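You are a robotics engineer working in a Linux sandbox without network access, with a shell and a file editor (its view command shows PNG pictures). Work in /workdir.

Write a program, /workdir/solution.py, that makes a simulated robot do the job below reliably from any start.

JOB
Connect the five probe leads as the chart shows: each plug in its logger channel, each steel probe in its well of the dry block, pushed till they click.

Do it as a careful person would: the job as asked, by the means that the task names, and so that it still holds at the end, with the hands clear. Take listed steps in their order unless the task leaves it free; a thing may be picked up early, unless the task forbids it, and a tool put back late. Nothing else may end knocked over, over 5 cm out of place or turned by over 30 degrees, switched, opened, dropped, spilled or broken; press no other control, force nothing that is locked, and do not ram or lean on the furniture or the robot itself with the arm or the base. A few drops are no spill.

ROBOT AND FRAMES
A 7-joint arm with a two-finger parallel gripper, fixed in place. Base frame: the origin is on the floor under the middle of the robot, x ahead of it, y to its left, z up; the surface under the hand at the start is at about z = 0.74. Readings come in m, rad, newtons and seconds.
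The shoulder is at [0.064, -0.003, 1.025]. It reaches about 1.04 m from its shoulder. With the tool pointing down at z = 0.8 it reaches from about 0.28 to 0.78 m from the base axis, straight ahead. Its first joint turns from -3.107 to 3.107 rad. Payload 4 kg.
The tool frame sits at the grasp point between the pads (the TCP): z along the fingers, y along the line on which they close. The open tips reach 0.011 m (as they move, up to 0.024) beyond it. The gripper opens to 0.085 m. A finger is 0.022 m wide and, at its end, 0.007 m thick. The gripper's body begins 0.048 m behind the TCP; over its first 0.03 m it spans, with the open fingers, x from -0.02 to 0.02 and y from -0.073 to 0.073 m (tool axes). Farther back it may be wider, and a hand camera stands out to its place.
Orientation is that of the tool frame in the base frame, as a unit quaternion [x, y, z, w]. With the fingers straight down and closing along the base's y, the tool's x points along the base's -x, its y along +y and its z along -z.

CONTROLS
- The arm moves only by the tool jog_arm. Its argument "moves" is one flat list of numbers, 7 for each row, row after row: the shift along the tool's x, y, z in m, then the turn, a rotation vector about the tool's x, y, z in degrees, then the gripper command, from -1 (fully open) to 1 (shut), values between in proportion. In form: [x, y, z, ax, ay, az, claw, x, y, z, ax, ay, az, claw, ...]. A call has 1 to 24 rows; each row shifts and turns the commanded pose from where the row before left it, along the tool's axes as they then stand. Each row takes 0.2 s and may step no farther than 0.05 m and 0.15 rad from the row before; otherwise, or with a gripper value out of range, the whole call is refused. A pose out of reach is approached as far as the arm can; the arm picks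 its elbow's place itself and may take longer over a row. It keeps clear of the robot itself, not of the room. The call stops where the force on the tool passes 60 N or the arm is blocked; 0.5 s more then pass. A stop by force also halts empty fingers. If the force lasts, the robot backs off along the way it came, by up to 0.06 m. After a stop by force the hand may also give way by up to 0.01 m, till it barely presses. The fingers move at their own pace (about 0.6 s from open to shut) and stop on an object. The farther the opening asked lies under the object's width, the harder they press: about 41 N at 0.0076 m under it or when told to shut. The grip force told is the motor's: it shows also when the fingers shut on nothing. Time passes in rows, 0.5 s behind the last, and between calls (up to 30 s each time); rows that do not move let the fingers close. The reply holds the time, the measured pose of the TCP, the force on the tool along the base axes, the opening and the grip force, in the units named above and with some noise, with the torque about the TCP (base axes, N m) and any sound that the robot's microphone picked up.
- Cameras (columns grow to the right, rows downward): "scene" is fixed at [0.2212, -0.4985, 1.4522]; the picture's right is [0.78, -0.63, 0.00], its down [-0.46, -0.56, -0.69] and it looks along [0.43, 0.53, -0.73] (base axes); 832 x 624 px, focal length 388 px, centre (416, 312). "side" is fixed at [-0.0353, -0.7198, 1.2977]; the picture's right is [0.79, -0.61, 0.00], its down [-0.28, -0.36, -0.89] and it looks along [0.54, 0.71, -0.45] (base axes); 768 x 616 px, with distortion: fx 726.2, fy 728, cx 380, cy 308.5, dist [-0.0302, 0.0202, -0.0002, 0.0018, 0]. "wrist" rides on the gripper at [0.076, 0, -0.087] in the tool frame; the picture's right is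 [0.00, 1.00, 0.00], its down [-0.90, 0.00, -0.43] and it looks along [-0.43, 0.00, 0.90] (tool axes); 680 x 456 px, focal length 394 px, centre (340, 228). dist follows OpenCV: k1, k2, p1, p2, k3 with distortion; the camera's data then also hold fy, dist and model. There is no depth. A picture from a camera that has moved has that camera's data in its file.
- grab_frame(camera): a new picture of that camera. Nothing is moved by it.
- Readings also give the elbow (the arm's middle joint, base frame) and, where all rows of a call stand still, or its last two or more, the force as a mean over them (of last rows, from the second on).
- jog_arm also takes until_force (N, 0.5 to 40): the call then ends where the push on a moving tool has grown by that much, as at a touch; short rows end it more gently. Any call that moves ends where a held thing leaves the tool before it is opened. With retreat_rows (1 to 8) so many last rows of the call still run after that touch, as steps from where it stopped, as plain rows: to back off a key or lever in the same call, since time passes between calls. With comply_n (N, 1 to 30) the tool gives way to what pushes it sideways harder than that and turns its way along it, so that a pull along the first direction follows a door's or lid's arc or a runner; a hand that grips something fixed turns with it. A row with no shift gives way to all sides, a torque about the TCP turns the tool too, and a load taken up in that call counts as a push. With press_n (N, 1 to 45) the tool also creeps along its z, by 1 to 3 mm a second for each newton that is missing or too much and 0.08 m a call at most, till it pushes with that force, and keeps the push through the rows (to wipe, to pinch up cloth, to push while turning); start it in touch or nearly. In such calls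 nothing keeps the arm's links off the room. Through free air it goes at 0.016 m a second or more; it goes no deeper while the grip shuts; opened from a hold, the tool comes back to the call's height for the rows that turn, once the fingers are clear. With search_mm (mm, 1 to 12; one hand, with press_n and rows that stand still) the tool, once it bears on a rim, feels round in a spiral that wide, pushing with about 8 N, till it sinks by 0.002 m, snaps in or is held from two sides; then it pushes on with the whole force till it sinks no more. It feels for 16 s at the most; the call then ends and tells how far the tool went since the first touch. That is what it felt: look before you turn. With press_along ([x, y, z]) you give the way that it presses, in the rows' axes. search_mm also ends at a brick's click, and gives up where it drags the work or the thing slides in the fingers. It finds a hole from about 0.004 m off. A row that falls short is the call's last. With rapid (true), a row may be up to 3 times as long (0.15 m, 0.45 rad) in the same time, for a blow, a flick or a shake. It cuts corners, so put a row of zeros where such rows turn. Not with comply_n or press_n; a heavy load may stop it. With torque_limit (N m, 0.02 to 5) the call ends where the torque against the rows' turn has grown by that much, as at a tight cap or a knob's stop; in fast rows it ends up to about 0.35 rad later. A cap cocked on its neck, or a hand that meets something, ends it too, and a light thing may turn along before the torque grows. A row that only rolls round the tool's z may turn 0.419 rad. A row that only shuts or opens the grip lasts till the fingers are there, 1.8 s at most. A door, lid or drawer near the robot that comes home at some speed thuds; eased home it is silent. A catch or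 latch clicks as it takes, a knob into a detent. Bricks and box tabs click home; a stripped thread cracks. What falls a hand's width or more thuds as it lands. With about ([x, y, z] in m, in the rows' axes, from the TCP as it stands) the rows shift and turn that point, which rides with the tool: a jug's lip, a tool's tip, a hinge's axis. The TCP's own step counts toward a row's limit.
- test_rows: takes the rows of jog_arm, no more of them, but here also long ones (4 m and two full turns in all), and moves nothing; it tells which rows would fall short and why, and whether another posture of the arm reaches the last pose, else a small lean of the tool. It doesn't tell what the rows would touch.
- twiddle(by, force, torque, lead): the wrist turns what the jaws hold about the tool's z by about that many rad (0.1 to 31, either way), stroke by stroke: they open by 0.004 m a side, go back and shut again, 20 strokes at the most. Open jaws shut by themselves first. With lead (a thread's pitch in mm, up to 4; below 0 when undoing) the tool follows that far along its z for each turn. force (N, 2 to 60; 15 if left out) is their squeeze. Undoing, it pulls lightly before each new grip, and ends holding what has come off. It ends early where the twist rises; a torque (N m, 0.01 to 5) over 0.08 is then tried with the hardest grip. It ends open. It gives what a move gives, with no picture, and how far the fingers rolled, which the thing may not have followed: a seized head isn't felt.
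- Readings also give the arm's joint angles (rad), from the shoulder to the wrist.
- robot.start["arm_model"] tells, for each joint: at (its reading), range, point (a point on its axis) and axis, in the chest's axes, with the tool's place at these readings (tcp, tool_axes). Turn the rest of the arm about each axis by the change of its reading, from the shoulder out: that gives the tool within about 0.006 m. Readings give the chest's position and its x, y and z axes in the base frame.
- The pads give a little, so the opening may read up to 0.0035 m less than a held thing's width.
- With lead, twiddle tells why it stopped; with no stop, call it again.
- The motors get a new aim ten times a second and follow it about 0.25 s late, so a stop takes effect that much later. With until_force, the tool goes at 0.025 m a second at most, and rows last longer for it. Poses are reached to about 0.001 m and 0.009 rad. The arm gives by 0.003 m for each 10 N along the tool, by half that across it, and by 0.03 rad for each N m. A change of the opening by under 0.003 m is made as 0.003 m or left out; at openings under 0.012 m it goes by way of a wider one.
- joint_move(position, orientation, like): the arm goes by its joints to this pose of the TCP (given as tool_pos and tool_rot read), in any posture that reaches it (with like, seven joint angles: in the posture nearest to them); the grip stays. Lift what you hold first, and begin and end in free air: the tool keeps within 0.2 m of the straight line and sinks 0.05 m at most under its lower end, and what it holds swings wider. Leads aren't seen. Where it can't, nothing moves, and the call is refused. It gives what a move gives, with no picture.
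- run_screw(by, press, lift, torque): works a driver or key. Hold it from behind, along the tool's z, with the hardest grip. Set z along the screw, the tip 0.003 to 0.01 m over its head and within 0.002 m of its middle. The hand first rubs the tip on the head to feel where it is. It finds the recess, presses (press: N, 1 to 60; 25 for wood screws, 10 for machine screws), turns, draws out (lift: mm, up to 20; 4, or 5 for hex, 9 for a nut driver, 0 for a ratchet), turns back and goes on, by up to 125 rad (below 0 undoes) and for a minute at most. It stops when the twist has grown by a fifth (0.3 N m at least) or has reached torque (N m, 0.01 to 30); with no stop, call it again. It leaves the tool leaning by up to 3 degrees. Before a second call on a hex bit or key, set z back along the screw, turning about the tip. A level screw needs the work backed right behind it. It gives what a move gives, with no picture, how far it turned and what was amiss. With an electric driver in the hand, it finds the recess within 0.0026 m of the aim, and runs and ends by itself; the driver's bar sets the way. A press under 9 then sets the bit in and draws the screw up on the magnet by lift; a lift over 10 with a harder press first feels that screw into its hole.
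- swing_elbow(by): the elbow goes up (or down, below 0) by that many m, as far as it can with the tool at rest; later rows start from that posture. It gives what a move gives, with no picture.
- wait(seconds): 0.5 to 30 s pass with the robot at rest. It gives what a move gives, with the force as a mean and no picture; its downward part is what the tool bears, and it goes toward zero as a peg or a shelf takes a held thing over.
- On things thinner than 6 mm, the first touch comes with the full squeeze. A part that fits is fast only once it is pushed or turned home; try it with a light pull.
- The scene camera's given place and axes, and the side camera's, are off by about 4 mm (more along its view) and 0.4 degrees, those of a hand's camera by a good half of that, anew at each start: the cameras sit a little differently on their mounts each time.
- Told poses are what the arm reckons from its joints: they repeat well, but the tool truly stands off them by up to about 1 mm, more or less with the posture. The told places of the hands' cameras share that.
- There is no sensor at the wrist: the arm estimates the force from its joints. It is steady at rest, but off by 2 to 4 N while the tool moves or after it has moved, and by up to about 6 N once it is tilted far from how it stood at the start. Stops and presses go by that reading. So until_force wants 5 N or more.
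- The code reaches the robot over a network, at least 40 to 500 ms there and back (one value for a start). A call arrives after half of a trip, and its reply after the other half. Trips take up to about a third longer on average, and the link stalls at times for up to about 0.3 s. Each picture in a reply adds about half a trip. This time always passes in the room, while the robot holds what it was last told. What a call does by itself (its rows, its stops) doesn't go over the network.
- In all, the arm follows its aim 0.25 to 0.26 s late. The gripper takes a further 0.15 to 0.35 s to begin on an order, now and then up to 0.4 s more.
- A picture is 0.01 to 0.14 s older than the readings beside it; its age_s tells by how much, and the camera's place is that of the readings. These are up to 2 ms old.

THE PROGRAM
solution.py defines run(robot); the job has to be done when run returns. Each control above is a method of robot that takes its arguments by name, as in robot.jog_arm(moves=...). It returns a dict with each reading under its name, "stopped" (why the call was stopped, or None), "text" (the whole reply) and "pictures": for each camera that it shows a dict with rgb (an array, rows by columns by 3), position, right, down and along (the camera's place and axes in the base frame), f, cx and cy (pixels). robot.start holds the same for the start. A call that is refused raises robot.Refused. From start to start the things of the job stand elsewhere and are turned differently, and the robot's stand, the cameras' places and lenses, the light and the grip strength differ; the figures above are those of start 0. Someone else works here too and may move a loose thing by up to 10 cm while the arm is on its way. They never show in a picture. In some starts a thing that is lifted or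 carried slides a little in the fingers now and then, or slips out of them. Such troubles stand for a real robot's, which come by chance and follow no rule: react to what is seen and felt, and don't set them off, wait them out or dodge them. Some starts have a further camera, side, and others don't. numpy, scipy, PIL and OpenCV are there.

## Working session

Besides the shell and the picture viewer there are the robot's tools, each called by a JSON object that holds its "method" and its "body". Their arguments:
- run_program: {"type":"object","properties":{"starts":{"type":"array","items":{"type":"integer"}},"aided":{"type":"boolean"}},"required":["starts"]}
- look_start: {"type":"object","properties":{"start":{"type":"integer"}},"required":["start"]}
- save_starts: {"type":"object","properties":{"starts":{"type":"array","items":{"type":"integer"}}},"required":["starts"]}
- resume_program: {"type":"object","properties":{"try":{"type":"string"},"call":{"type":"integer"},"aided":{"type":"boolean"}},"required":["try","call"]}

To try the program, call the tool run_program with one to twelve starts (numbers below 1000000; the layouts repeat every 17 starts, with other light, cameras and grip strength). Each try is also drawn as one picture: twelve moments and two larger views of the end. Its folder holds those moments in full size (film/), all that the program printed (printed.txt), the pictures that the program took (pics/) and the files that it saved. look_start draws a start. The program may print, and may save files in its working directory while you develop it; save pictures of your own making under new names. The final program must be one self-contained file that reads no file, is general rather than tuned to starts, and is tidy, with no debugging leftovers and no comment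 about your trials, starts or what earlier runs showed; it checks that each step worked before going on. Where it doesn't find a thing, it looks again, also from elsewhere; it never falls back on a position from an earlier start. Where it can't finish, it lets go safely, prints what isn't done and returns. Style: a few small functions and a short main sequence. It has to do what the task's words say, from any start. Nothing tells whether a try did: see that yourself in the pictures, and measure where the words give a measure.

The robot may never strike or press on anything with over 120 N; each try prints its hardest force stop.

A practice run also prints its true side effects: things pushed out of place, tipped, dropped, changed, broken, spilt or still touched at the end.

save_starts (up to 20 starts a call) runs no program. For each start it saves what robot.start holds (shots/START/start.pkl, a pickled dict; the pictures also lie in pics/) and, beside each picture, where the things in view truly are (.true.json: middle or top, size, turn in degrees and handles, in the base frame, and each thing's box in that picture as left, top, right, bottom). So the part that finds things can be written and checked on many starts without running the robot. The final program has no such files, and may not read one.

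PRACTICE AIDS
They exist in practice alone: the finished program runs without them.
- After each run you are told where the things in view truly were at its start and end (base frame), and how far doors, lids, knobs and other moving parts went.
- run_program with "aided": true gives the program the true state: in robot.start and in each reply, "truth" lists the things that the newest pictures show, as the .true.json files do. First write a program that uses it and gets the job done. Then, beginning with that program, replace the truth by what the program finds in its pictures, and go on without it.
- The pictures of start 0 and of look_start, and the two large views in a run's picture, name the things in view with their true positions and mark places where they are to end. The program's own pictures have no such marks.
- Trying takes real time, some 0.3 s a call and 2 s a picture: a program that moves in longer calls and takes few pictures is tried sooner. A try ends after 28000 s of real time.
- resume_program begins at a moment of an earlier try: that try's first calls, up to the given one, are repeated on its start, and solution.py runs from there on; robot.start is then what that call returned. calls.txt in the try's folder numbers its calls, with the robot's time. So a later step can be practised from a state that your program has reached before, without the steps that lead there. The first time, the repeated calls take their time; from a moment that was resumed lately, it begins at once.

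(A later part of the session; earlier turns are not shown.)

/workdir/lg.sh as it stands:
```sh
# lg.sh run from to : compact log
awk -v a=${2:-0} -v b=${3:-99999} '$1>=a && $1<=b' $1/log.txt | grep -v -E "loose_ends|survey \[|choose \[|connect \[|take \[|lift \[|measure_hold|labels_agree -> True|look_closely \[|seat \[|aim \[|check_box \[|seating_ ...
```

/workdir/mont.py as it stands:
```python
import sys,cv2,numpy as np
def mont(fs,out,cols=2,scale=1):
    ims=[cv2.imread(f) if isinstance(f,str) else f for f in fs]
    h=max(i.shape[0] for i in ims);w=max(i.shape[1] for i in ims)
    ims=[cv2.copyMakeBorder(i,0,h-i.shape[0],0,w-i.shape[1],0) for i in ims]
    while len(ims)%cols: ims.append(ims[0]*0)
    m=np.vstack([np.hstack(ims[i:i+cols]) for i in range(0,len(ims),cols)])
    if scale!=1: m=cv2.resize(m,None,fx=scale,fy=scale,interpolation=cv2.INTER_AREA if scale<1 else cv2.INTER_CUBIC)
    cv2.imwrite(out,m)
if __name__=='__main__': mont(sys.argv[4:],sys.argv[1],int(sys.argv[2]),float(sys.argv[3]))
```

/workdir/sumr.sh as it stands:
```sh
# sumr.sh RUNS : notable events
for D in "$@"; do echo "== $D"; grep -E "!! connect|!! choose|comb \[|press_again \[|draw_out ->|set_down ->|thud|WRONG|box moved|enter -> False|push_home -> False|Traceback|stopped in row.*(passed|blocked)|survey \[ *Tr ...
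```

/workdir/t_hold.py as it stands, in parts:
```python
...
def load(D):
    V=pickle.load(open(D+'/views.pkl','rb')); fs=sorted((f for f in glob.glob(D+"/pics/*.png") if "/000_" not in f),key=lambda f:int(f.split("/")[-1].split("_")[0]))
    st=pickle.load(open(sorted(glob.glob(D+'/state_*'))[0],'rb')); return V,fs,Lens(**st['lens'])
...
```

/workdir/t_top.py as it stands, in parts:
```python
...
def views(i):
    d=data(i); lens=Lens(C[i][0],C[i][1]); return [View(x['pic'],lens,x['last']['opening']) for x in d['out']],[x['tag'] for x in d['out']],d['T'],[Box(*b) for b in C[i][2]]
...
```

{"method": "run_program", "body": {"starts": [43,44,45,46,47,48,49,50,51,52,53,57]}}

```text
start 43: the program ran to its end; ended at 1235 s after 599 calls; force stops 0; side effects: none; picture: runs/033_start43/film.png
truly, at the start (base frame, m): red lead middle [0.212, 0.521, 0.743]; red plug middle [0.183, 0.397, 0.747], turned -12.0 degrees; red probe middle [0.219, 0.374, 0.747], turned -12.0 degrees; yellow lead middle [0.582, 0.214, 0.743]; yellow plug middle [0.467, 0.147, 0.747], turned -32.0 degrees; yellow probe middle [0.493, 0.112, 0.747], turned -32.0 degrees; green lead middle [0.119, 0.722, 0.743]; green plug middle [0.034, 0.623, 0.747], turned -32.0 degrees; green probe middle [0.06, 0.589, 0.747], turned -32.0 degrees; blue lead middle [0.761, 0.225, 0.743]; blue plug middle [0.676, 0.126, 0.747], turned -32.0 degrees; blue probe middle [0.702, 0.092, 0.747], turned -32.0 degrees; white lead middle [0.317, 0.744, 0.743]; white plug middle [0.194, 0.702, 0.747], turned -62.0 degrees; white probe middle [0.199, 0.659, 0.747], turned -62.0 degrees; dry block middle [0.502, 0.305, 0.791], turned -54.0 degrees
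truly, at the end (base frame, m): red lead middle [0.289, 0.33, 0.763]; red plug middle [0.249, 0.503, 0.782], turned 137.0 degrees; red probe middle [0.462, 0.275, 0.782], turned 126.0 degrees; yellow lead middle [0.257, 0.335, 0.757]; yellow plug middle [0.277, 0.474, 0.781], turned 137.0 degrees; yellow probe middle [0.414, 0.34, 0.782], turned 126.0 degrees; green lead middle [0.361, 0.298, 0.779]; green plug middle [0.306, 0.447, 0.782], turned 136.0 degrees; green probe middle [0.508, 0.21, 0.782], turned 126.0 degrees; blue lead middle [0.295, 0.287, 0.768]; blue plug middle [0.334, 0.418, 0.782], turned 137.0 degrees; blue probe middle [0.438, 0.307, 0.782], turned 126.0 degrees; white lead middle [0.343, 0.251, 0.766]; white plug middle [0.363, 0.391, 0.782], turned -44.0 degrees; white probe middle [0.485, 0.243, 0.782], turned 126.0 degrees; dry block middle [0.502, 0.305, 0.791], turned -54.0 degrees
Trying again: the arm did not get through (stopped in row 4: the held thing left the tool; the commanded pose is now the measured one).
All five leads are connected.
 calls 599 pics 143 t 1234.6 real 2001 cpu 98

start 44: the program ran to its end; ended at 1233 s after 570 calls; force stops 0; side effects: none; picture: runs/033_start44/film.png
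truly, at the start (base frame, m): red lead middle [0.506, 0.207, 0.743]; red plug middle [0.38, 0.175, 0.747], turned -67.0 degrees; red probe middle [0.381, 0.132, 0.747], turned -67.0 degrees; yellow lead middle [0.478, -0.385, 0.743]; yellow plug middle [0.368, -0.314, 0.747], turned -114.0 degrees; yellow probe middle [0.338, -0.345, 0.747], turned -114.0 degrees; green lead middle [0.469, 0.423, 0.743]; green plug middle [0.34, 0.405, 0.747], turned -73.0 degrees; green probe middle [0.337, 0.363, 0.747], turned -73.0 degrees; blue lead middle [0.628, -0.457, 0.743]; blue plug middle [0.507, -0.408, 0.748], turned -103.0 degrees; blue probe middle [0.483, -0.443, 0.747], turned -103.0 degrees; white lead middle [0.628, 0.33, 0.743]; white plug middle [0.498, 0.322, 0.747], turned -78.0 degrees; white probe middle [0.492, 0.28, 0.747], turned -78.0 degrees; dry block middle [0.493, -0.188, 0.791], turned -106.0 degrees
truly, at the end (base frame, m): red lead middle [0.368, -0.004, 0.76]; red plug middle [0.434, 0.138, 0.782], turned -92.0 degrees; red probe middle [0.445, -0.175, 0.782], turned 74.0 degrees; yellow lead middle [0.34, 0.004, 0.759]; yellow plug middle [0.433, 0.098, 0.782], turned 88.0 degrees; yellow probe middle [0.465, -0.097, 0.782], turned 74.0 degrees; green lead middle [0.356, -0.085, 0.764]; green plug middle [0.431, 0.058, 0.781], turned -92.0 degrees; green probe middle [0.424, -0.252, 0.782], turned 74.0 degrees; blue lead middle [0.333, -0.047, 0.765]; blue plug middle [0.429, 0.019, 0.782], turned -93.0 degrees; blue probe middle [0.456, -0.136, 0.782], turned 74.0 degrees; white lead middle [0.329, -0.108, 0.757]; white plug middle [0.428, -0.022, 0.782], turned -92.0 degrees; white probe middle [0.434, -0.213, 0.782], turned 74.0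 degrees; dry block middle [0.493, -0.188, 0.791], turned -106.0 degrees
All five leads are connected.
wl:None calls 570 pics 128 t 1232.5 real 1964 cpu 87

start 45: the program ran to its end; ended at 1289 s after 635 calls; force stops 0; side effects: none; picture: runs/033_start45/film.png
truly, at the start (base frame, m): red lead middle [0.83, 0.245, 0.743]; red plug middle [0.709, 0.288, 0.747], turned -107.0 degrees; red probe middle [0.683, 0.254, 0.747], turned -107.0 degrees; yellow lead middle [0.797, -0.293, 0.743]; yellow plug middle [0.669, -0.268, 0.747], turned -92.0 degrees; yellow probe middle [0.652, -0.307, 0.747], turned -92.0 degrees; green lead middle [0.771, 0.435, 0.744]; green plug middle [0.644, 0.464, 0.747], turned -94.0 degrees; green probe middle [0.625, 0.425, 0.747], turned -94.0 degrees; blue lead middle [0.575, -0.259, 0.743]; blue plug middle [0.459, -0.23, 0.747], turned -54.0 degrees; blue probe middle [0.471, -0.271, 0.747], turned -54.0 degrees; white lead middle [0.691, 0.404, 0.743]; white plug middle [0.562, 0.38, 0.747], turned -70.0 degrees; white probe middle [0.562, 0.337, 0.747], turned -70.0 degrees; dry block middle [0.666, -0.137, 0.791], turned -83.0 degrees
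truly, at the end (base frame, m): red lead middle [0.516, 0.006, 0.786]; red plug middle [0.576, 0.163, 0.782], turned -84.0 degrees; red probe middle [0.616, -0.143, 0.782], turned 97.0 degrees; yellow lead middle [0.488, 0.019, 0.759]; yellow plug middle [0.579, 0.123, 0.782], turned -86.0 degrees; yellow probe middle [0.606, -0.063, 0.782], turned 97.0 degrees; green lead middle [0.517, -0.076, 0.77]; green plug middle [0.582, 0.083, 0.782], turned 95.0 degrees; green probe middle [0.626, -0.222, 0.782], turned 97.0 degrees; blue lead middle [0.507, -0.01, 0.758]; blue plug middle [0.587, 0.043, 0.782], turned 96.0 degrees; blue probe middle [0.61, -0.103, 0.782], turned 97.0 degrees; white lead middle [0.499, -0.101, 0.756]; white plug middle [0.59, 0.003, 0.782], turned 96.0 degrees; white probe middle [0.621, -0.182, 0.782], turned 97.0 degrees; dry block middle [0.666, -0.137, 0.791], turned -83.0 degrees
Trying again: the arm did not get through (stopped in row 3: the held thing left the tool; the commanded pose is now the measured one).
All five leads are connected.
 calls 635 pics 149 t 1288.7 real 2062 cpu 95

start 46: the program ran to its end; ended at 1376 s after 661 calls; force stops 0; side effects: none; picture: runs/033_start46/film.png
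truly, at the start (base frame, m): red lead middle [0.278, 0.539, 0.745]; red plug middle [0.235, 0.45, 0.747], turned -49.0 degrees; red probe middle [0.25, 0.41, 0.747], turned -49.0 degrees; yellow lead middle [0.662, 0.154, 0.743]; yellow plug middle [0.541, 0.105, 0.747], turned -60.0 degrees; yellow probe middle [0.547, 0.063, 0.747], turned -60.0 degrees; green lead middle [0.21, 0.749, 0.743]; green plug middle [0.112, 0.663, 0.747], turned -39.0 degrees; green probe middle [0.134, 0.625, 0.747], turned -39.0 degrees; blue lead middle [0.744, 0.183, 0.744]; blue plug middle [0.643, 0.103, 0.747], turned -47.0 degrees; blue probe middle [0.662, 0.061, 0.747], turned -42.0 degrees; white lead middle [0.381, 0.713, 0.743]; white plug middle [0.256, 0.675, 0.747], turned -64.0 degrees; white probe middle [0.259, 0.633, 0.747], turned -64.0 degrees; dry block middle [0.545, 0.284, 0.791], turned -44.0 degrees
truly, at the end (base frame, m): red lead middle [0.329, 0.27, 0.757]; red plug middle [0.281, 0.448, 0.782], turned -46.0 degrees; red probe middle [0.511, 0.248, 0.782], turned 136.0 degrees; yellow lead middle [0.297, 0.279, 0.77]; yellow plug middle [0.308, 0.419, 0.782], turned 134.0 degrees; yellow probe middle [0.453, 0.304, 0.782], turned 136.0 degrees; green lead middle [0.394, 0.235, 0.77]; green plug middle [0.336, 0.39, 0.782], turned 134.0 degrees; green probe middle [0.568, 0.193, 0.782], turned 136.0 degrees; blue lead middle [0.349, 0.232, 0.756]; blue plug middle [0.364, 0.361, 0.782], turned 135.0 degrees; blue probe middle [0.482, 0.276, 0.782], turned 136.0 degrees; white lead middle [0.402, 0.202, 0.757]; white plug middle [0.391, 0.332, 0.782], turned -46.0 degrees; probe logger middle [0.383, 0.436, 0.783], turned -46.0 degrees; dry block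 middle [0.545, 0.284, 0.791], turned -44.0 degrees
Trying again: the white probe has slid too far in the fingers.
Trying again: the fingers did not get down to the yellow lead.
All five leads are connected.
 calls 661 pics 154 t 1375.8 real 2205 cpu 99

start 47: the program ran to its end; ended at 1274 s after 620 calls; force stops 0; side effects: none; picture: runs/033_start47/film.png
truly, at the start (base frame, m): red lead middle [0.473, 0.13, 0.743]; red plug middle [0.349, 0.092, 0.747], turned -65.0 degrees; red probe middle [0.352, 0.049, 0.747], turned -65.0 degrees; yellow lead middle [0.457, -0.282, 0.812]; yellow plug middle [0.379, -0.28, 0.747], turned -79.0 degrees; yellow probe middle [0.372, -0.322, 0.747], turned -79.0 degrees; green lead middle [0.487, 0.33, 0.743]; green plug middle [0.359, 0.355, 0.747], turned -92.0 degrees; green probe middle [0.342, 0.316, 0.747], turned -92.0 degrees; blue lead middle [0.48, -0.4, 0.743]; blue plug middle [0.351, -0.38, 0.747], turned -90.0 degrees; blue probe middle [0.336, -0.42, 0.747], turned -90.0 degrees; white lead middle [0.472, 0.197, 0.743]; white plug middle [0.366, 0.218, 0.747], turned -125.0 degrees; white probe middle [0.331, 0.194, 0.747], turned -125.0 degrees; probe logger middle [0.484, -0.004, 0.783], turned -87.0 degrees
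truly, at the end (base frame, m): red lead middle [0.358, -0.095, 0.76]; red plug middle [0.414, 0.072, 0.782], turned 93.0 degrees; red probe middle [0.463, -0.237, 0.782], turned -80.0 degrees; yellow lead middle [0.376, -0.092, 0.765]; yellow plug middle [0.416, 0.032, 0.782], turned 92.0 degrees; yellow probe middle [0.45, -0.158, 0.782], turned 99.0 degrees; green lead middle [0.356, -0.168, 0.769]; green plug middle [0.417, -0.008, 0.782], turned 94.0 degrees; green probe middle [0.477, -0.316, 0.782], turned 99.0 degrees; blue lead middle [0.328, -0.173, 0.767]; blue plug middle [0.421, -0.047, 0.782], turned 93.0 degrees; blue probe middle [0.457, -0.198, 0.782], turned -80.0 degrees; white lead middle [0.362, -0.204, 0.781]; white plug middle [0.423, -0.087, 0.782], turned 93.0 degrees; white probe middle [0.47, -0.277, 0.782], turned 99.0 degrees; dry block middle [0.513, -0.229, 0.791], turned -81.0 degrees
All five leads are connected.
 calls 620 pics 143 t 1274.3 real 2056 cpu 92

start 48: the program ran to its end; ended at 1325 s after 587 calls; force stops 0; side effects: none; picture: runs/033_start48/film.png
truly, at the start (base frame, m): red lead middle [0.621, 0.209, 0.743]; red plug middle [0.491, 0.23, 0.747], turned -90.0 degrees; red probe middle [0.476, 0.19, 0.747], turned -90.0 degrees; yellow lead middle [0.688, -0.367, 0.743]; yellow plug middle [0.562, -0.328, 0.747], turned -98.0 degrees; yellow probe middle [0.542, -0.366, 0.747], turned -98.0 degrees; green lead middle [0.678, 0.343, 0.743]; green plug middle [0.55, 0.386, 0.747], turned -102.0 degrees; green probe middle [0.537, 0.348, 0.747], turned -97.0 degrees; blue lead middle [0.555, -0.269, 0.794]; blue plug middle [0.449, -0.275, 0.747], turned -74.0 degrees; blue probe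 middle [0.445, -0.318, 0.747], turned -74.0 degrees; white lead middle [0.73, 0.273, 0.744]; white plug middle [0.619, 0.296, 0.747], turned -83.0 degrees; white probe middle [0.571, 0.264, 0.747], turned -90.0 degrees; probe logger middle [0.573, 0.053, 0.783], turned -87.0 degrees
truly, at the end (base frame, m): red lead middle [0.44, -0.036, 0.763]; red plug middle [0.503, 0.129, 0.782], turned 94.0 degrees; red probe middle [0.563, -0.177, 0.782], turned 87.0 degrees; yellow lead middle [0.431, -0.011, 0.76]; yellow plug middle [0.505, 0.089, 0.782], turned -86.0 degrees; yellow probe middle [0.567, -0.097, 0.782], turned 87.0 degrees; green lead middle [0.457, -0.105, 0.774]; green plug middle [0.508, 0.049, 0.782], turned -87.0 degrees; green probe middle [0.561, -0.257, 0.782], turned 87.0 degrees; blue lead middle [0.422, -0.056, 0.758]; blue plug middle [0.51, 0.009, 0.782], turned -76.0 degrees; blue probe middle [0.566, -0.137, 0.782], turned 87.0 degrees; white lead middle [0.43, -0.138, 0.766]; white plug middle [0.512, -0.031, 0.782], turned 94.0 degrees; white probe middle [0.562, -0.217, 0.782], turned 87.0 degrees; dry block middle [0.614, -0.179, 0.791], turned -92.0 degrees
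All five leads are connected.
wl:None calls 587 pics 135 t 1325.0 real 2078 cpu 90

start 49: the program ran to its end; ended at 1090 s after 547 calls; force stops 0; side effects: none; picture: runs/033_start49/film.png
truly, at the start (base frame, m): red lead middle [0.499, 0.142, 0.804]; red plug middle [0.432, 0.206, 0.747], turned -118.0 degrees; red probe middle [0.4, 0.177, 0.747], turned -118.0 degrees; yellow lead middle [0.496, -0.314, 0.743]; yellow plug middle [0.363, -0.319, 0.747], turned -74.0 degrees; yellow probe middle [0.36, -0.362, 0.747], turned -74.0 degrees; green lead middle [0.615, 0.397, 0.743]; green plug middle [0.484, 0.398, 0.747], turned -82.0 degrees; green probe middle [0.475, 0.356, 0.747], turned -82.0 degrees; blue lead middle [0.644, -0.461, 0.743]; blue plug middle [0.527, -0.403, 0.747], turned -108.0 degrees; blue probe middle [0.5, -0.436, 0.747], turned -108.0 degrees; white lead middle [0.624, 0.26, 0.743]; white plug middle [0.499, 0.296, 0.747], turned -97.0 degrees; white probe middle [0.479, 0.258, 0.747], turned -97.0 degrees
truly, at the end (base frame, m): red lead middle [0.353, -0.008, 0.759]; red plug middle [0.449, 0.132, 0.781], turned 96.0 degrees; red probe middle [0.418, -0.172, 0.782], turned 82.0 degrees; yellow lead middle [0.329, 0.013, 0.759]; yellow plug middle [0.452, 0.092, 0.782], turned 94.0 degrees; yellow probe middle [0.428, -0.092, 0.782], turned 83.0 degrees; green lead middle [0.359, -0.089, 0.776]; green plug middle [0.455, 0.052, 0.782], turned 94.0 degrees; green probe middle [0.409, -0.251, 0.782], turned 83.0 degrees; blue lead middle [0.326, -0.059, 0.763]; blue plug middle [0.457, 0.012, 0.782], turned 94.0 degrees; blue probe middle [0.423, -0.132, 0.782], turned 83.0 degrees; white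 lead middle [0.338, -0.108, 0.76]; white plug middle [0.46, -0.027, 0.782], turned -86.0 degrees; white probe middle [0.414, -0.212, 0.782], turned 83.0 degrees; probe logger middle [0.52, 0.057, 0.783], turned -86.0 degrees
All five leads are connected.
 calls 547 pics 127 t 1090.2 real 1823 cpu 85

start 50: the program ran to its end; ended at 1681 s after 750 calls; force stops 0; side effects: none; picture: runs/033_start50/film.png
truly, at the start (base frame, m): red lead middle [0.261, 0.533, 0.797]; red plug middle [0.208, 0.463, 0.747], turned -38.0 degrees; red probe middle [0.231, 0.426, 0.747], turned -38.0 degrees; yellow lead middle [0.632, 0.267, 0.743]; yellow plug middle [0.54, 0.172, 0.747], turned -30.0 degrees; yellow probe middle [0.567, 0.139, 0.747], turned -30.0 degrees; green lead middle [0.279, 0.803, 0.743]; green plug middle [0.149, 0.787, 0.747], turned -74.0 degrees; green probe middle [0.145, 0.744, 0.747], turned -74.0 degrees; blue lead middle [0.761, 0.11, 0.743]; blue plug middle [0.635, 0.075, 0.747], turned -66.0 degrees; blue probe middle [0.638, 0.032, 0.747], turned -66.0 degrees; white lead middle [0.265, 0.635, 0.743]; white plug middle [0.156, 0.563, 0.747], turned -48.0 degrees; white probe middle [0.172, 0.523, 0.747], turned -48.0 degrees; probe logger middle [0.345, 0.486, 0.783], turned -41.0 degrees
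truly, at the end (base frame, m): red lead middle [0.315, 0.37, 0.762]; red plug middle [0.242, 0.489, 0.782], turned -41.0 degrees; red probe middle [0.487, 0.301, 0.782], turned 140.0 degrees; yellow lead middle [0.284, 0.328, 0.757]; yellow plug middle [0.272, 0.462, 0.782], turned -41.0 degrees; yellow probe middle [0.426, 0.352, 0.782], turned 140.0 degrees; green lead middle [0.365, 0.268, 0.775]; green plug middle [0.302, 0.436, 0.782], turned 140.0 degrees; green probe middle [0.549, 0.25, 0.782], turned 140.0 degrees; blue lead middle [0.349, 0.258, 0.772]; blue plug middle [0.332, 0.41, 0.782], turned 140.0 degrees; blue probe middle [0.457, 0.326, 0.782], turned -39.0 degrees; white lead middle [0.373, 0.248, 0.756]; white plug middle [0.363, 0.384, 0.782], turned 140.0 degrees; white probe middle [0.518, 0.275, 0.782], turned 140.0 degrees; probe logger middle [0.345, 0.486, 0.783], turned -41.0 degrees
Trying again: another cable was gripped with the red lead.
Trying again: another cable was gripped with the red lead.
Trying again: another cable was gripped with the red lead.
All five leads are connected.
 calls 750 pics 179 t 1681.3 real 2441 cpu 117

start 51: the program ran to its end; ended at 1326 s after 598 calls; force stops 0; side effects: none; picture: runs/033_start51/film.png
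truly, at the start (base frame, m): red lead middle [0.407, 0.29, 0.761]; red plug middle [0.341, 0.211, 0.747], turned -68.0 degrees; red probe middle [0.342, 0.169, 0.747], turned -68.0 degrees; yellow lead middle [0.568, -0.25, 0.743]; yellow plug middle [0.442, -0.216, 0.747], turned -96.0 degrees; yellow probe middle [0.422, -0.254, 0.747], turned -96.0 degrees; green lead middle [0.565, 0.433, 0.743]; green plug middle [0.448, 0.491, 0.747], turned -107.0 degrees; green probe middle [0.422, 0.457, 0.747], turned -107.0 degrees; blue lead middle [0.64, -0.376, 0.743]; blue plug middle [0.511, -0.353, 0.747], turned -91.0 degrees; blue probe middle [0.495, -0.393, 0.747], turned -91.0 degrees; white lead middle [0.452, 0.444, 0.748]; white plug middle [0.343, 0.381, 0.747], turned -58.0 degrees; white probe middle [0.351, 0.339, 0.747], turned -58.0 degrees; dry block middle [0.493, -0.077, 0.791], turned -89.0 degrees
truly, at the end (base frame, m): red lead middle [0.351, 0.076, 0.766]; red plug middle [0.386, 0.233, 0.782], turned 92.0 degrees; red probe middle [0.443, -0.078, 0.782], turned 91.0 degrees; yellow lead middle [0.308, 0.085, 0.757]; yellow plug middle [0.387, 0.193, 0.782], turned 92.0 degrees; yellow probe middle [0.441, 0.002, 0.782], turned 91.0 degrees; green lead middle [0.371, 0.007, 0.794]; green plug middle [0.388, 0.153, 0.782], turned 92.0 degrees; green probe middle [0.445, -0.159, 0.782], turned 91.0 degrees; blue lead middle [0.31, -0.007, 0.772]; blue plug middle [0.388, 0.113, 0.782], turned 92.0 degrees; blue probe middle [0.442, -0.038, 0.782], turned -89.0 degrees; white lead middle [0.327, -0.032, 0.754]; white plug middle [0.39, 0.073, 0.782], turned -88.0 degrees; white probe middle [0.444, -0.118, 0.782], turned 91.0 degrees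; probe logger middle [0.454, 0.155, 0.783], turned -89.0 degrees
All five leads are connected.
 calls 598 pics 139 t 1325.5 real 2131 cpu 88

start 52: the program ran to its end; ended at 1251 s after 555 calls; force stops 0; side effects: none; picture: runs/033_start52/film.png
truly, at the start (base frame, m): red lead middle [0.26, 0.52, 0.743]; red plug middle [0.246, 0.406, 0.747], turned -20.0 degrees; red probe middle [0.278, 0.377, 0.747], turned -20.0 degrees; yellow lead middle [0.629, 0.172, 0.743]; yellow plug middle [0.496, 0.177, 0.747], turned -77.0 degrees; yellow probe middle [0.49, 0.135, 0.747], turned -77.0 degrees; green lead middle [0.223, 0.712, 0.744]; green plug middle [0.099, 0.672, 0.747], turned -65.0 degrees; green probe middle [0.104, 0.628, 0.747], turned -62.0 degrees; blue lead middle [0.795, 0.081, 0.743]; blue plug middle [0.671, 0.039, 0.747], turned -63.0 degrees; blue probe middle [0.675, -0.003, 0.747], turned -63.0 degrees; white lead middle [0.25, 0.665, 0.744]; white plug middle [0.15, 0.586, 0.747], turned -39.0 degrees; white probe middle [0.168, 0.542, 0.747], turned -42.0 degrees; probe logger middle [0.376, 0.446, 0.783], turned -40.0 degrees
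truly, at the end (base frame, m): red lead middle [0.341, 0.302, 0.771]; red plug middle [0.274, 0.447, 0.782], turned 141.0 degrees; red probe middle [0.515, 0.256, 0.782], turned -46.0 degrees; yellow lead middle [0.313, 0.287, 0.757]; yellow plug middle [0.303, 0.42, 0.782], turned -40.0 degrees; yellow probe middle [0.459, 0.313, 0.782], turned 134.0 degrees; green lead middle [0.388, 0.225, 0.765]; green plug middle [0.335, 0.395, 0.782], turned 141.0 degrees; green probe middle [0.571, 0.198, 0.782], turned 134.0 degrees; blue lead middle [0.351, 0.242, 0.755]; blue plug middle [0.365, 0.37, 0.782], turned 141.0 degrees; blue probe middle [0.487, 0.284, 0.782], turned 134.0 degrees; white lead middle [0.403, 0.207, 0.761]; white plug middle [0.396, 0.344, 0.782], turned -38.0 degrees; white probe middle [0.542, 0.226, 0.782], turned 134.0 degrees; probe logger middle [0.376, 0.446, 0.783], turned -40.0 degrees
All five leads are connected.
wr:2.0 calls 555 pics 130 t 1251.2 real 1984 cpu 90

start 53: the program ran to its end; ended at 1284 s after 615 calls; force stops 0; side effects: none; picture: runs/033_start53/film.png
truly, at the start (base frame, m): red lead middle [0.597, 0.175, 0.743]; red plug middle [0.477, 0.226, 0.747], turned -104.0 degrees; red probe middle [0.452, 0.19, 0.747], turned -104.0 degrees; yellow lead middle [0.505, -0.372, 0.743]; yellow plug middle [0.381, -0.338, 0.747], turned -102.0 degrees; yellow probe middle [0.358, -0.374, 0.747], turned -102.0 degrees; green lead middle [0.47, 0.41, 0.743]; green plug middle [0.348, 0.362, 0.747], turned -60.0 degrees; green probe middle [0.355, 0.32, 0.747], turned -60.0 degrees; blue lead middle [0.692, -0.48, 0.743]; blue plug middle [0.57, -0.431, 0.747], turned -103.0 degrees; blue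 probe middle [0.547, -0.467, 0.747], turned -103.0 degrees; white lead middle [0.478, 0.251, 0.743]; white plug middle [0.364, 0.239, 0.747], turned -100.0 degrees; white probe middle [0.341, 0.203, 0.747], turned -100.0 degrees; dry block middle [0.486, -0.19, 0.791], turned -95.0 degrees
truly, at the end (base frame, m): red lead middle [0.38, -0.014, 0.765]; red plug middle [0.468, 0.13, 0.782], turned -102.0 degrees; red probe middle [0.436, -0.186, 0.782], turned 85.0 degrees; yellow lead middle [0.352, 0.006, 0.752]; yellow plug middle [0.46, 0.091, 0.782], turned 79.0 degrees; yellow probe middle [0.443, -0.106, 0.782], turned 85.0 degrees; green lead middle [0.347, -0.098, 0.77]; green plug middle [0.451, 0.052, 0.782], turned 79.0 degrees; green probe middle [0.429, -0.266, 0.782], turned 85.0 degrees; blue lead middle [0.329, -0.05, 0.759]; blue plug middle [0.442, 0.013, 0.782], turned 79.0 degrees; blue probe middle [0.438, -0.146, 0.782], turned 85.0 degrees; white lead middle [0.401, -0.119, 0.767]; white plug middle [0.433, -0.025, 0.782], turned -103.0 degrees; white probe middle [0.433, -0.226, 0.782], turned 85.0 degrees; probe logger middle [0.515, 0.039, 0.783], turned -102.0 degrees
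All five leads are connected.
 calls 615 pics 137 t 1284.1 real 2139 cpu 89

start 57: the program ran to its end; ended at 1182 s after 610 calls; force stops 0; side effects: none; picture: runs/033_start57/film.png
truly, at the start (base frame, m): red lead middle [0.349, 0.428, 0.743]; red plug middle [0.272, 0.346, 0.747], turned -63.0 degrees; red probe middle [0.277, 0.303, 0.747], turned -63.0 degrees; yellow lead middle [0.704, 0.061, 0.743]; yellow plug middle [0.595, -0.012, 0.747], turned -48.0 degrees; yellow probe middle [0.61, -0.052, 0.747], turned -48.0 degrees; green lead middle [0.355, 0.631, 0.744]; green plug middle [0.222, 0.628, 0.747], turned -82.0 degrees; green probe middle [0.218, 0.588, 0.747], turned -78.0 degrees; blue lead middle [0.914, 0.072, 0.743]; blue plug middle [0.788, 0.036, 0.747], turned -65.0 degrees; blue probe middle [0.791, -0.007, 0.747], turned -65.0 degrees; white lead middle [0.312, 0.547, 0.743]; white plug middle [0.204, 0.472, 0.747], turned -44.0 degrees; white probe middle [0.222, 0.433, 0.747], turned -44.0 degrees; probe logger middle [0.455, 0.364, 0.783], turned -44.0 degrees
truly, at the end (base frame, m): red lead middle [0.345, 0.193, 0.758]; red plug middle [0.353, 0.373, 0.782], turned -43.0 degrees; red probe middle [0.516, 0.121, 0.782], turned -54.0 degrees; yellow lead middle [0.332, 0.206, 0.756]; yellow plug middle [0.381, 0.345, 0.782], turned 136.0 degrees; yellow probe middle [0.469, 0.185, 0.782], turned 126.0 degrees; green lead middle [0.407, 0.126, 0.763]; green plug middle [0.41, 0.316, 0.782], turned 138.0 degrees; green probe middle [0.564, 0.056, 0.782], turned 126.0 degrees; blue lead middle [0.372, 0.156, 0.762]; blue plug middle [0.439, 0.289, 0.782], turned 136.0 degrees; blue probe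 middle [0.493, 0.153, 0.782], turned 127.0 degrees; white lead middle [0.41, 0.122, 0.765]; white plug middle [0.467, 0.262, 0.782], turned 136.0 degrees; white probe middle [0.539, 0.088, 0.782], turned 126.0 degrees; probe logger middle [0.456, 0.364, 0.783], turned -44.0 degrees
Trying again: the arm did not get through (stopped in row 4: the held thing left the tool; the commanded pose is now the measured one).
All five leads are connected.
 calls 610 pics 143 t 1181.5 real 2059 cpu 99
```

```bash
cd /workdir; cat endm.py; python3 endm.py runs/033_start{46,48,50,44,52,43}; W=150 bash sumr.sh runs/033_*
```

```text
import sys,glob,cv2,pickle
from mont import mont
ims=[]
for D in sys.argv[1:]:
    V=pickle.load(open(D+'/views.pkl','rb')); fs=sorted(f for f in glob.glob(D+'/pics/*.png') if '/000_' not in f)
    v=[v for v in V if 'inspect' in v['stack']][-1]
    im=cv2.imread(fs[v['n']-1])[:340]; cv2.putText(im,D.split('/')[-1],(5,25),0,0.8,(0,255,255),2); ims.append(im)
mont(ims,'v/a.png',3,0.75)
== runs/033_start43
 54 126.8 set_down -> [0.1482 0.5682 0.74 ]
 65 152.2 !! connect the arm did not get through (stopped in row 4: the held thing left the tool; 
 103 245.9 set_down -> [0.6276 0.0313 0.74 ]
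== runs/033_start44
 121 296.0 enter -> False
 123 298.2 draw_out -> True
 456 998.1 comb [ blue plug]
== runs/033_start45
 152 299.4 !! connect the arm did not get through (stopped in row 3: the held thing left the tool; 
 291 585.4 set_down -> [ 0.53 -0.3383 0.74 ]
 415 830.4 set_down -> [0.5543 0.2876 0.74 ]
 536 1087.2 set_down -> [0.5539 0.2876 0.74 ]
== runs/033_start46
 174 390.5 set_down -> [0.4919 0.1338 0.74 ]
 174 390.5 !! connect the white probe has slid too far in the fingers
 340 723.6 comb [ yellow probe]
 454 951.3 comb [ yellow probe]
 527 1101.2 !! connect the fingers did not get down to the yellow lead
 563 1180.2 set_down -> [0.704 0.0209 0.74 ]
== runs/033_start47
 60 139.5 set_down -> [ 0.3974 -0.4993 0.74 ]
 229 471.8 set_down -> [ 0.3621 -0.2611 0.74 ]
 277 550.4 comb [ white plug]
 337 673.5 comb [ white plug]
 421 852.1 set_down -> [0.5007 0.3269 0.74 ]
== runs/033_start48
 53 134.0 set_down -> [ 0.5051 -0.4529 0.74 ]
 487 1089.7 set_down -> [0.5 0.2472 0.74 ]
== runs/033_start49
== runs/033_start50
 102 216.7 !! connect another cable was gripped with the red lead
 137 303.0 !! connect another cable was gripped with the red lead
 173 392.2 !! connect another cable was gripped with the red lead
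 213 504.1 set_down -> [0.3186 0.3118 0.74 ]
 232 553.9 set_down -> [0.2271 0.3894 0.74 ]
 306 705.1 set_down -> [0.6364 0.1607 0.74 ]
 398 901.2 comb [ blue plug]
 405 919.7 comb [ white plug]
 651 1457.3 set_down -> [0.1339 0.5726 0.74 ]
== runs/033_start51
 61 158.3 set_down -> [0.487 0.3586 0.74 ]
 500 1107.0 set_down -> [0.367 0.347 0.74 ]
== runs/033_start52
 257 577.6 set_down -> [0.1558 0.4776 0.74 ]
== runs/033_start53
 138 295.9 comb [ red probe]
 146 321.3 comb [ yellow probe]
 153 337.3 comb [ blue probe]
 216 464.3 comb [ blue probe]
 296 627.2 set_down -> [0.5312 0.334 0.74 ]
 521 1100.9 set_down -> [0.4973 0.2485 0.74 ]
== runs/033_start57
 47 100.1 !! connect the arm did not get through (stopped in row 4: the held thing left the tool; 
 85 185.6 set_down -> [0.1331 0.5175 0.74 ]
 514 988.9 set_down -> [ 0.6346 -0.0411 0.74 ]
```

View /workdir/v/a.png

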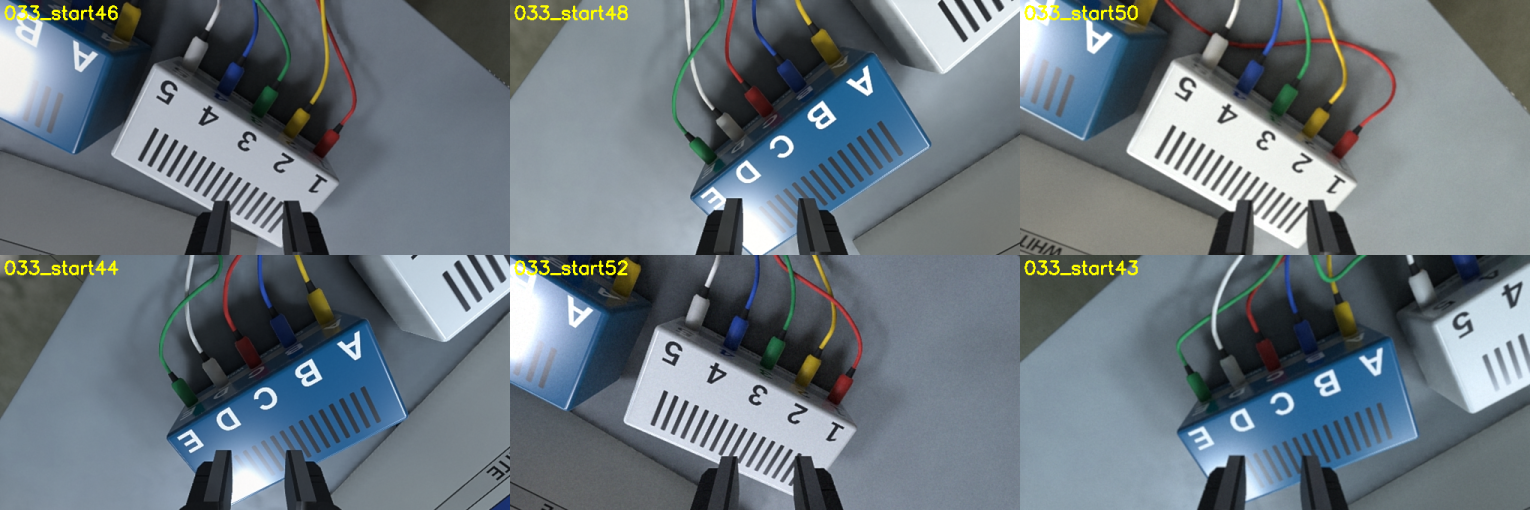

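```bash
cd /workdir; python3 - <<'E'
import pickle,glob,cv2
from mont import mont
ims=[]
for s in (48,46):
    D=f'runs/033_start{s}'
    V=pickle.load(open(D+'/views.pkl','rb')); fs=sorted((f for f in glob.glob(D+'/pics/*.png') if '/000_' not in f),key=lambda f:int(f.split('/')[-1].split('_')[0]))
    v=[v for v in V if 'inspect' in v['stack']][-2]
    im=cv2.imread(fs[v['n']-1]); cv2.putText(im,str(s),(5,25),0,0.8,(0,255,255),2); ims.append(im)
mont(ims,'v/b.png',2,1.0)
E
W=190 bash lg.sh runs/033_start50 30 235 | grep -E "OPT red|choose|look_closely|lift|set_down|landing|view|!!|take|jog_arm" | grep -v "^.*view [0-9]* P.* 1\.0[45]" | grep -v " \. \[" | cut -c1-190
```

```text
 37 83.3 OPT red [(0.7, 1, 2183), (0.6, 1, 1882)]
 37 83.3 choose -> [G(E(red [0.2407 0.44 ] y4.10 q2184) P([0.2451 0.4463 0.7663] y-2.19 t0.14 r0.00) direct=True c0.73) [0.2081 0.4643 0.747 ]]
 40 100.0 view 16 P([0.2446 0.4443 0.877 ] y-2.19 t0.14 r-0.00) q3,7 0.833 0.272
 40 100.0 look_closely -> G(E(red [0.2395 0.4388] y4.03 q1454) P([0.2443 0.4448 0.7663] y-2.25 t0.14 r0.00) direct=True c0.32)
 43 108.6 take -> G(E(red [0.2395 0.4388] y4.03 q1454) P([0.2449 0.4454 0.7671] y-2.25 t0.14 r0.00) direct=True c0.32)
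 45 110.7 view 17 P([0.2448 0.4446 0.7971] y-2.25 t0.14 r0.00) q3,7 0.777 0.281
 47 113.2 view 18 P([0.2443 0.4459 0.8266] y-2.25 t0.14 r0.00) q3,7 0.792 0.25
 49 116.0 view 19 P([0.2446 0.4456 0.8672] y-2.25 t0.14 r0.00) q3,7 0.831 0.222
 49 116.0 lift -> H(red probe [-0.0204 -0. 0.0233] t0.143)
 49 116.0 landing_spot -> [0.2579 0.3634 0.74 ]
 56 147.9 view 21 P([0.4313 0.2648 0.9164] y-5.40 t0.14 r0.00) q3,7 1.363 -2.021
 59 154.0 view 22 P([0.4363 0.2415 0.8015] y-5.40 t0.14 r-0.00) q3,7 1.147 -1.751
 83 185.3 view 23 P([0.4871 0.3036 0.9887] y-5.26 t-0.00 r0.00) q3,7 1.292 -2.152
 86 191.3 view 24 P([0.2562 0.3507 1.0098] y-4.81 t-0.00 r0.00) q3,7 0.913 -2.429
 86 191.3 OPT red [(1.4, 1, 1350)]
 86 191.3 choose -> [G(E(red [0.2788 0.3352] y1.91 q1351) P([0.2814 0.3279 0.7663] y-4.38 t0.14 r0.00) direct=True c1.37) [0.4861 0.3011 0.782 ]]
 90 197.5 view 25 P([0.281 0.3269 0.8758] y-4.38 t0.14 r0.00) q3,7 0.716 -1.56
 90 197.5 look_closely -> G(E(red [0.2784 0.3361] y1.93 q2218) P([0.2783 0.3279 0.7663] y-4.35 t0.14 r0.00) direct=True c4.70)
 96 209.3 take -> G(E(red [0.2784 0.3361] y1.93 q2218) P([0.2787 0.3278 0.7664] y-4.35 t0.14 r0.00) direct=True c4.70)
 98 211.3 view 26 P([0.2789 0.3279 0.7963] y-4.35 t0.14 r0.00) q3,7 0.543 -1.309
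 100 213.8 view 27 P([0.2779 0.3273 0.8263] y-4.35 t0.14 r0.00) q3,7 0.611 -1.4
 102 216.7 view 28 P([0.279 0.3285 0.8668] y-4.35 t0.14 r0.00) q3,7 0.684 -1.515
 102 216.7 !! lift another cable was gripped with the red lead
 102 216.7 !! connect another cable was gripped with the red lead
 108 242.3 view 29 P([0.3125 0.4501 0.9902] y0.66 t0.00 r-0.00) q3,7 -0.079 2.71
 111 247.6 view 30 P([0.4885 0.3016 0.9897] y0.22 t-0.00 r0.00) q3,7 0.066 2.779
 123 266.9 OPT red [(4.8, 0, 2189)]
 123 266.9 choose -> [G(E(red [0.2901 0.3394] y2.01 q2190) P([0.2922 0.3349 0.768 ] y-4.28 t0.00 r0.00) direct=False c4.82) [0.4864 0.3019 0.782 ]]
 127 285.9 view 36 P([0.2948 0.3343 0.8779] y-4.27 t-0.01 r-0.00) q3,7 0.724 -1.663
 127 285.9 look_closely -> G(E(red [0.29 0.3393] y2.04 q1912) P([0.2922 0.3348 0.768 ] y-4.25 t0.00 r0.00) direct=False c4.88)
 131 295.7 take -> G(E(red [0.29 0.3393] y2.04 q1912) P([0.2917 0.3341 0.7673] y-4.25 t-0.00 r0.00) direct=False c4.88)
 133 297.6 view 37 P([0.292 0.3343 0.798 ] y-4.25 t-0.00 r0.00) q3,7 0.585 -1.527
 135 300.1 view 38 P([0.2918 0.3337 0.8274] y-4.25 t-0.00 r0.00) q3,7 0.656 -1.557
 137 303.0 view 39 P([0.2913 0.3342 0.8671] y-4.25 t-0.00 r0.00) q3,7 0.71 -1.623
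 137 303.0 !! lift another cable was gripped with the red lead
 137 303.0 !! connect another cable was gripped with the red lead
 138 308.8 . jog_arm [0.2912, 0.334, 0.7671] [-1.5, -0.4, 1.2] ["UNTIL row 11
 143 329.0 view 40 P([0.3117 0.4502 0.9899] y0.67 t0.00 r0.00) q3,7 -0.101 2.707
 146 334.1 view 41 P([0.488 0.3016 0.9894] y0.22 t0.00 r0.00) q3,7 0.04 2.766
 158 354.0 OPT red [(4.9, 0, 2095)]
 158 354.0 choose -> [G(E(red [0.286 0.3388] y1.73 q2095) P([0.2868 0.3339 0.768 ] y-4.55 t0.00 r0.00) direct=False c4.91) [0.4863 0.3016 0.782 ]]
 162 374.0 view 47 P([0.2882 0.3329 0.8785] y-4.55 t-0.00 r-0.00) q3,7 0.759 -1.923
 162 374.0 look_closely -> G(E(red [0.2861 0.3392] y1.75 q1933) P([0.287 0.3342 0.768 ] y-4.54 t0.00 r0.00) direct=False c4.99)
 167 384.8 take -> G(E(red [0.2861 0.3392] y1.75 q1933) P([0.2862 0.3342 0.7678] y-4.54 t0.00 r-0.00) direct=False c4.99)
 169 386.8 view 48 P([0.286 0.3343 0.7975] y-4.54 t0.00 r-0.00) q3,7 0.635 -1.768
 171 389.3 view 49 P([0.2866 0.3344 0.8281] y-4.54 t0.00 r-0.00) q3,7 0.689 -1.822
 173 392.2 view 50 P([0.2865 0.334 0.868 ] y-4.54 t-0.00 r0.01) q3,7 0.749 -1.892
 173 392.2 !! lift another cable was gripped with the red lead
 173 392.2 !! connect another cable was gripped with the red lead
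 174 398.1 . jog_arm [0.287, 0.3342, 0.7678] [1.4, -0.1, 1.3] ["UNTIL row 11
 179 419.0 view 51 P([0.3125 0.4501 0.9898] y0.66 t-0.00 r-0.00) q3,7 -0.073 2.714
 182 424.1 view 52 P([0.4878 0.3021 0.9898] y0.22 t0.00 r-0.00) q3,7 0.038 2.761
 194 443.6 OPT red [(4.7, 0, 2179)]
 194 443.6 choose -> [G(E(red [0.2856 0.3355] y1.77 q2180) P([0.2866 0.3306 0.768 ] y-4.51 t0.00 r0.00) direct=False c4.69) [0.4864 0.3013 0.782 ]]
 198 463.1 view 58 P([0.2867 0.3298 0.8784] y-4.51 t-0.01 r0.00) q3,7 0.761 -1.894
 198 463.1 look_closely -> G(E(red [0.2846 0.3383] y1.64 q1948) P([0.2849 0.3333 0.768 ] y-4.65 t0.00 r0.00) direct=False c4.93)
 204 474.7 take -> G(E(red [0.2846 0.3383] y1.64 q1948) P([0.2849 0.3336 0.7682] y-4.65 t-0.00 r0.00) direct=False c4.93)
 206 476.7 view 59 P([0.2849 0.3334 0.7984] y-4.65 t-0.00 r0.00) q3,7 0.663 -1.861
 208 479.2 view 60 P([0.285 0.3338 0.8279] y-4.64 t-0.00 r0.00) q3,7 0.717 -1.915
 210 482.1 view 61 P([0.2847 0.3335 0.8682] y-4.65 t-0.00 r0.00) q3,7 0.78 -1.986
 210 482.1 lift -> H(red plug [-0.0197 -0. 0.0212] t-0.000)
 210 482.1 set_down [ G(E(red [0.2846 0.3383] y1.64 q1948) P([0.2849 0.3336 0.7682] y-4.65 t-0.00 r0.00) direct=False c4.93) [0.4864 0.3013 0.782 ]]
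 210 482.1 landing_spot -> [0.3186 0.3118 0.74 ]
 213 504.1 set_down -> [0.3186 0.3118 0.74 ]
 216 510.1 view 62 P([0.3154 0.299 1.0088] y-5.00 t-0.00 r0.00) q3,7 1.037 -2.375
 216 510.1 OPT red [(4.5, 0, 1273)]
 216 510.1 choose -> [G(E(red [0.2909 0.3018] y1.53 q1273) P([0.2907 0.2968 0.768 ] y-4.75 t0.00 r0.00) direct=False c4.45) [0.4864 0.3013 0.782 ]]
 220 515.6 view 63 P([0.2904 0.2971 0.8773] y-4.76 t-0.00 r0.00) q3,7 0.85 -2.019
 220 515.6 look_closely -> G(E(red [0.2914 0.3024] y1.56 q1873) P([0.2913 0.2975 0.768 ] y-4.73 t0.00 r0.00) direct=False c4.45)
 223 524.5 take -> G(E(red [0.2914 0.3024] y1.56 q1873) P([0.2915 0.2975 0.7687] y-4.72 t0.00 r-0.01) direct=False c4.45)
 225 526.6 view 64 P([0.2912 0.2971 0.7987] y-4.72 t0.00 r-0.00) q3,7 0.674 -1.827
 227 529.0 view 65 P([0.292 0.2977 0.8288] y-4.73 t-0.00 r-0.01) q3,7 0.749 -1.909
 229 531.9 view 66 P([0.2914 0.2971 0.8691] y-4.72 t0.01 r-0.00) q3,7 0.838 -1.96
 229 531.9 lift -> H(red plug [-0.0199 0. 0.0218] t0.003)
 229 531.9 set_down [ G(E(red [0.2914 0.3024] y1.56 q1873) P([0.2915 0.2975 0.7687] y-4.72 t0.00 r-0.01) direct=False c4.45) [0.4864 0.3013 0.782 ]]
 229 531.9 landing_spot -> [0.2271 0.3894 0.74 ]
 232 553.9 set_down -> [0.2271 0.3894 0.74 ]
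 235 559.4 view 67 P([0.2266 0.3757 1.0089] y-4.72 t-0.00 r0.00) q3,7 0.798 -2.457
 235 559.4 OPT red [(0.2, 1, 958)]
 235 559.4 choose -> [G(E(red [0.2253 0.3917] y2.50 q959) P([0.2314 0.387 0.7663] y-3.79 t0.14 r0.00) direct=True c0.20) [0.4864 0.3013 0.782 ]]
```

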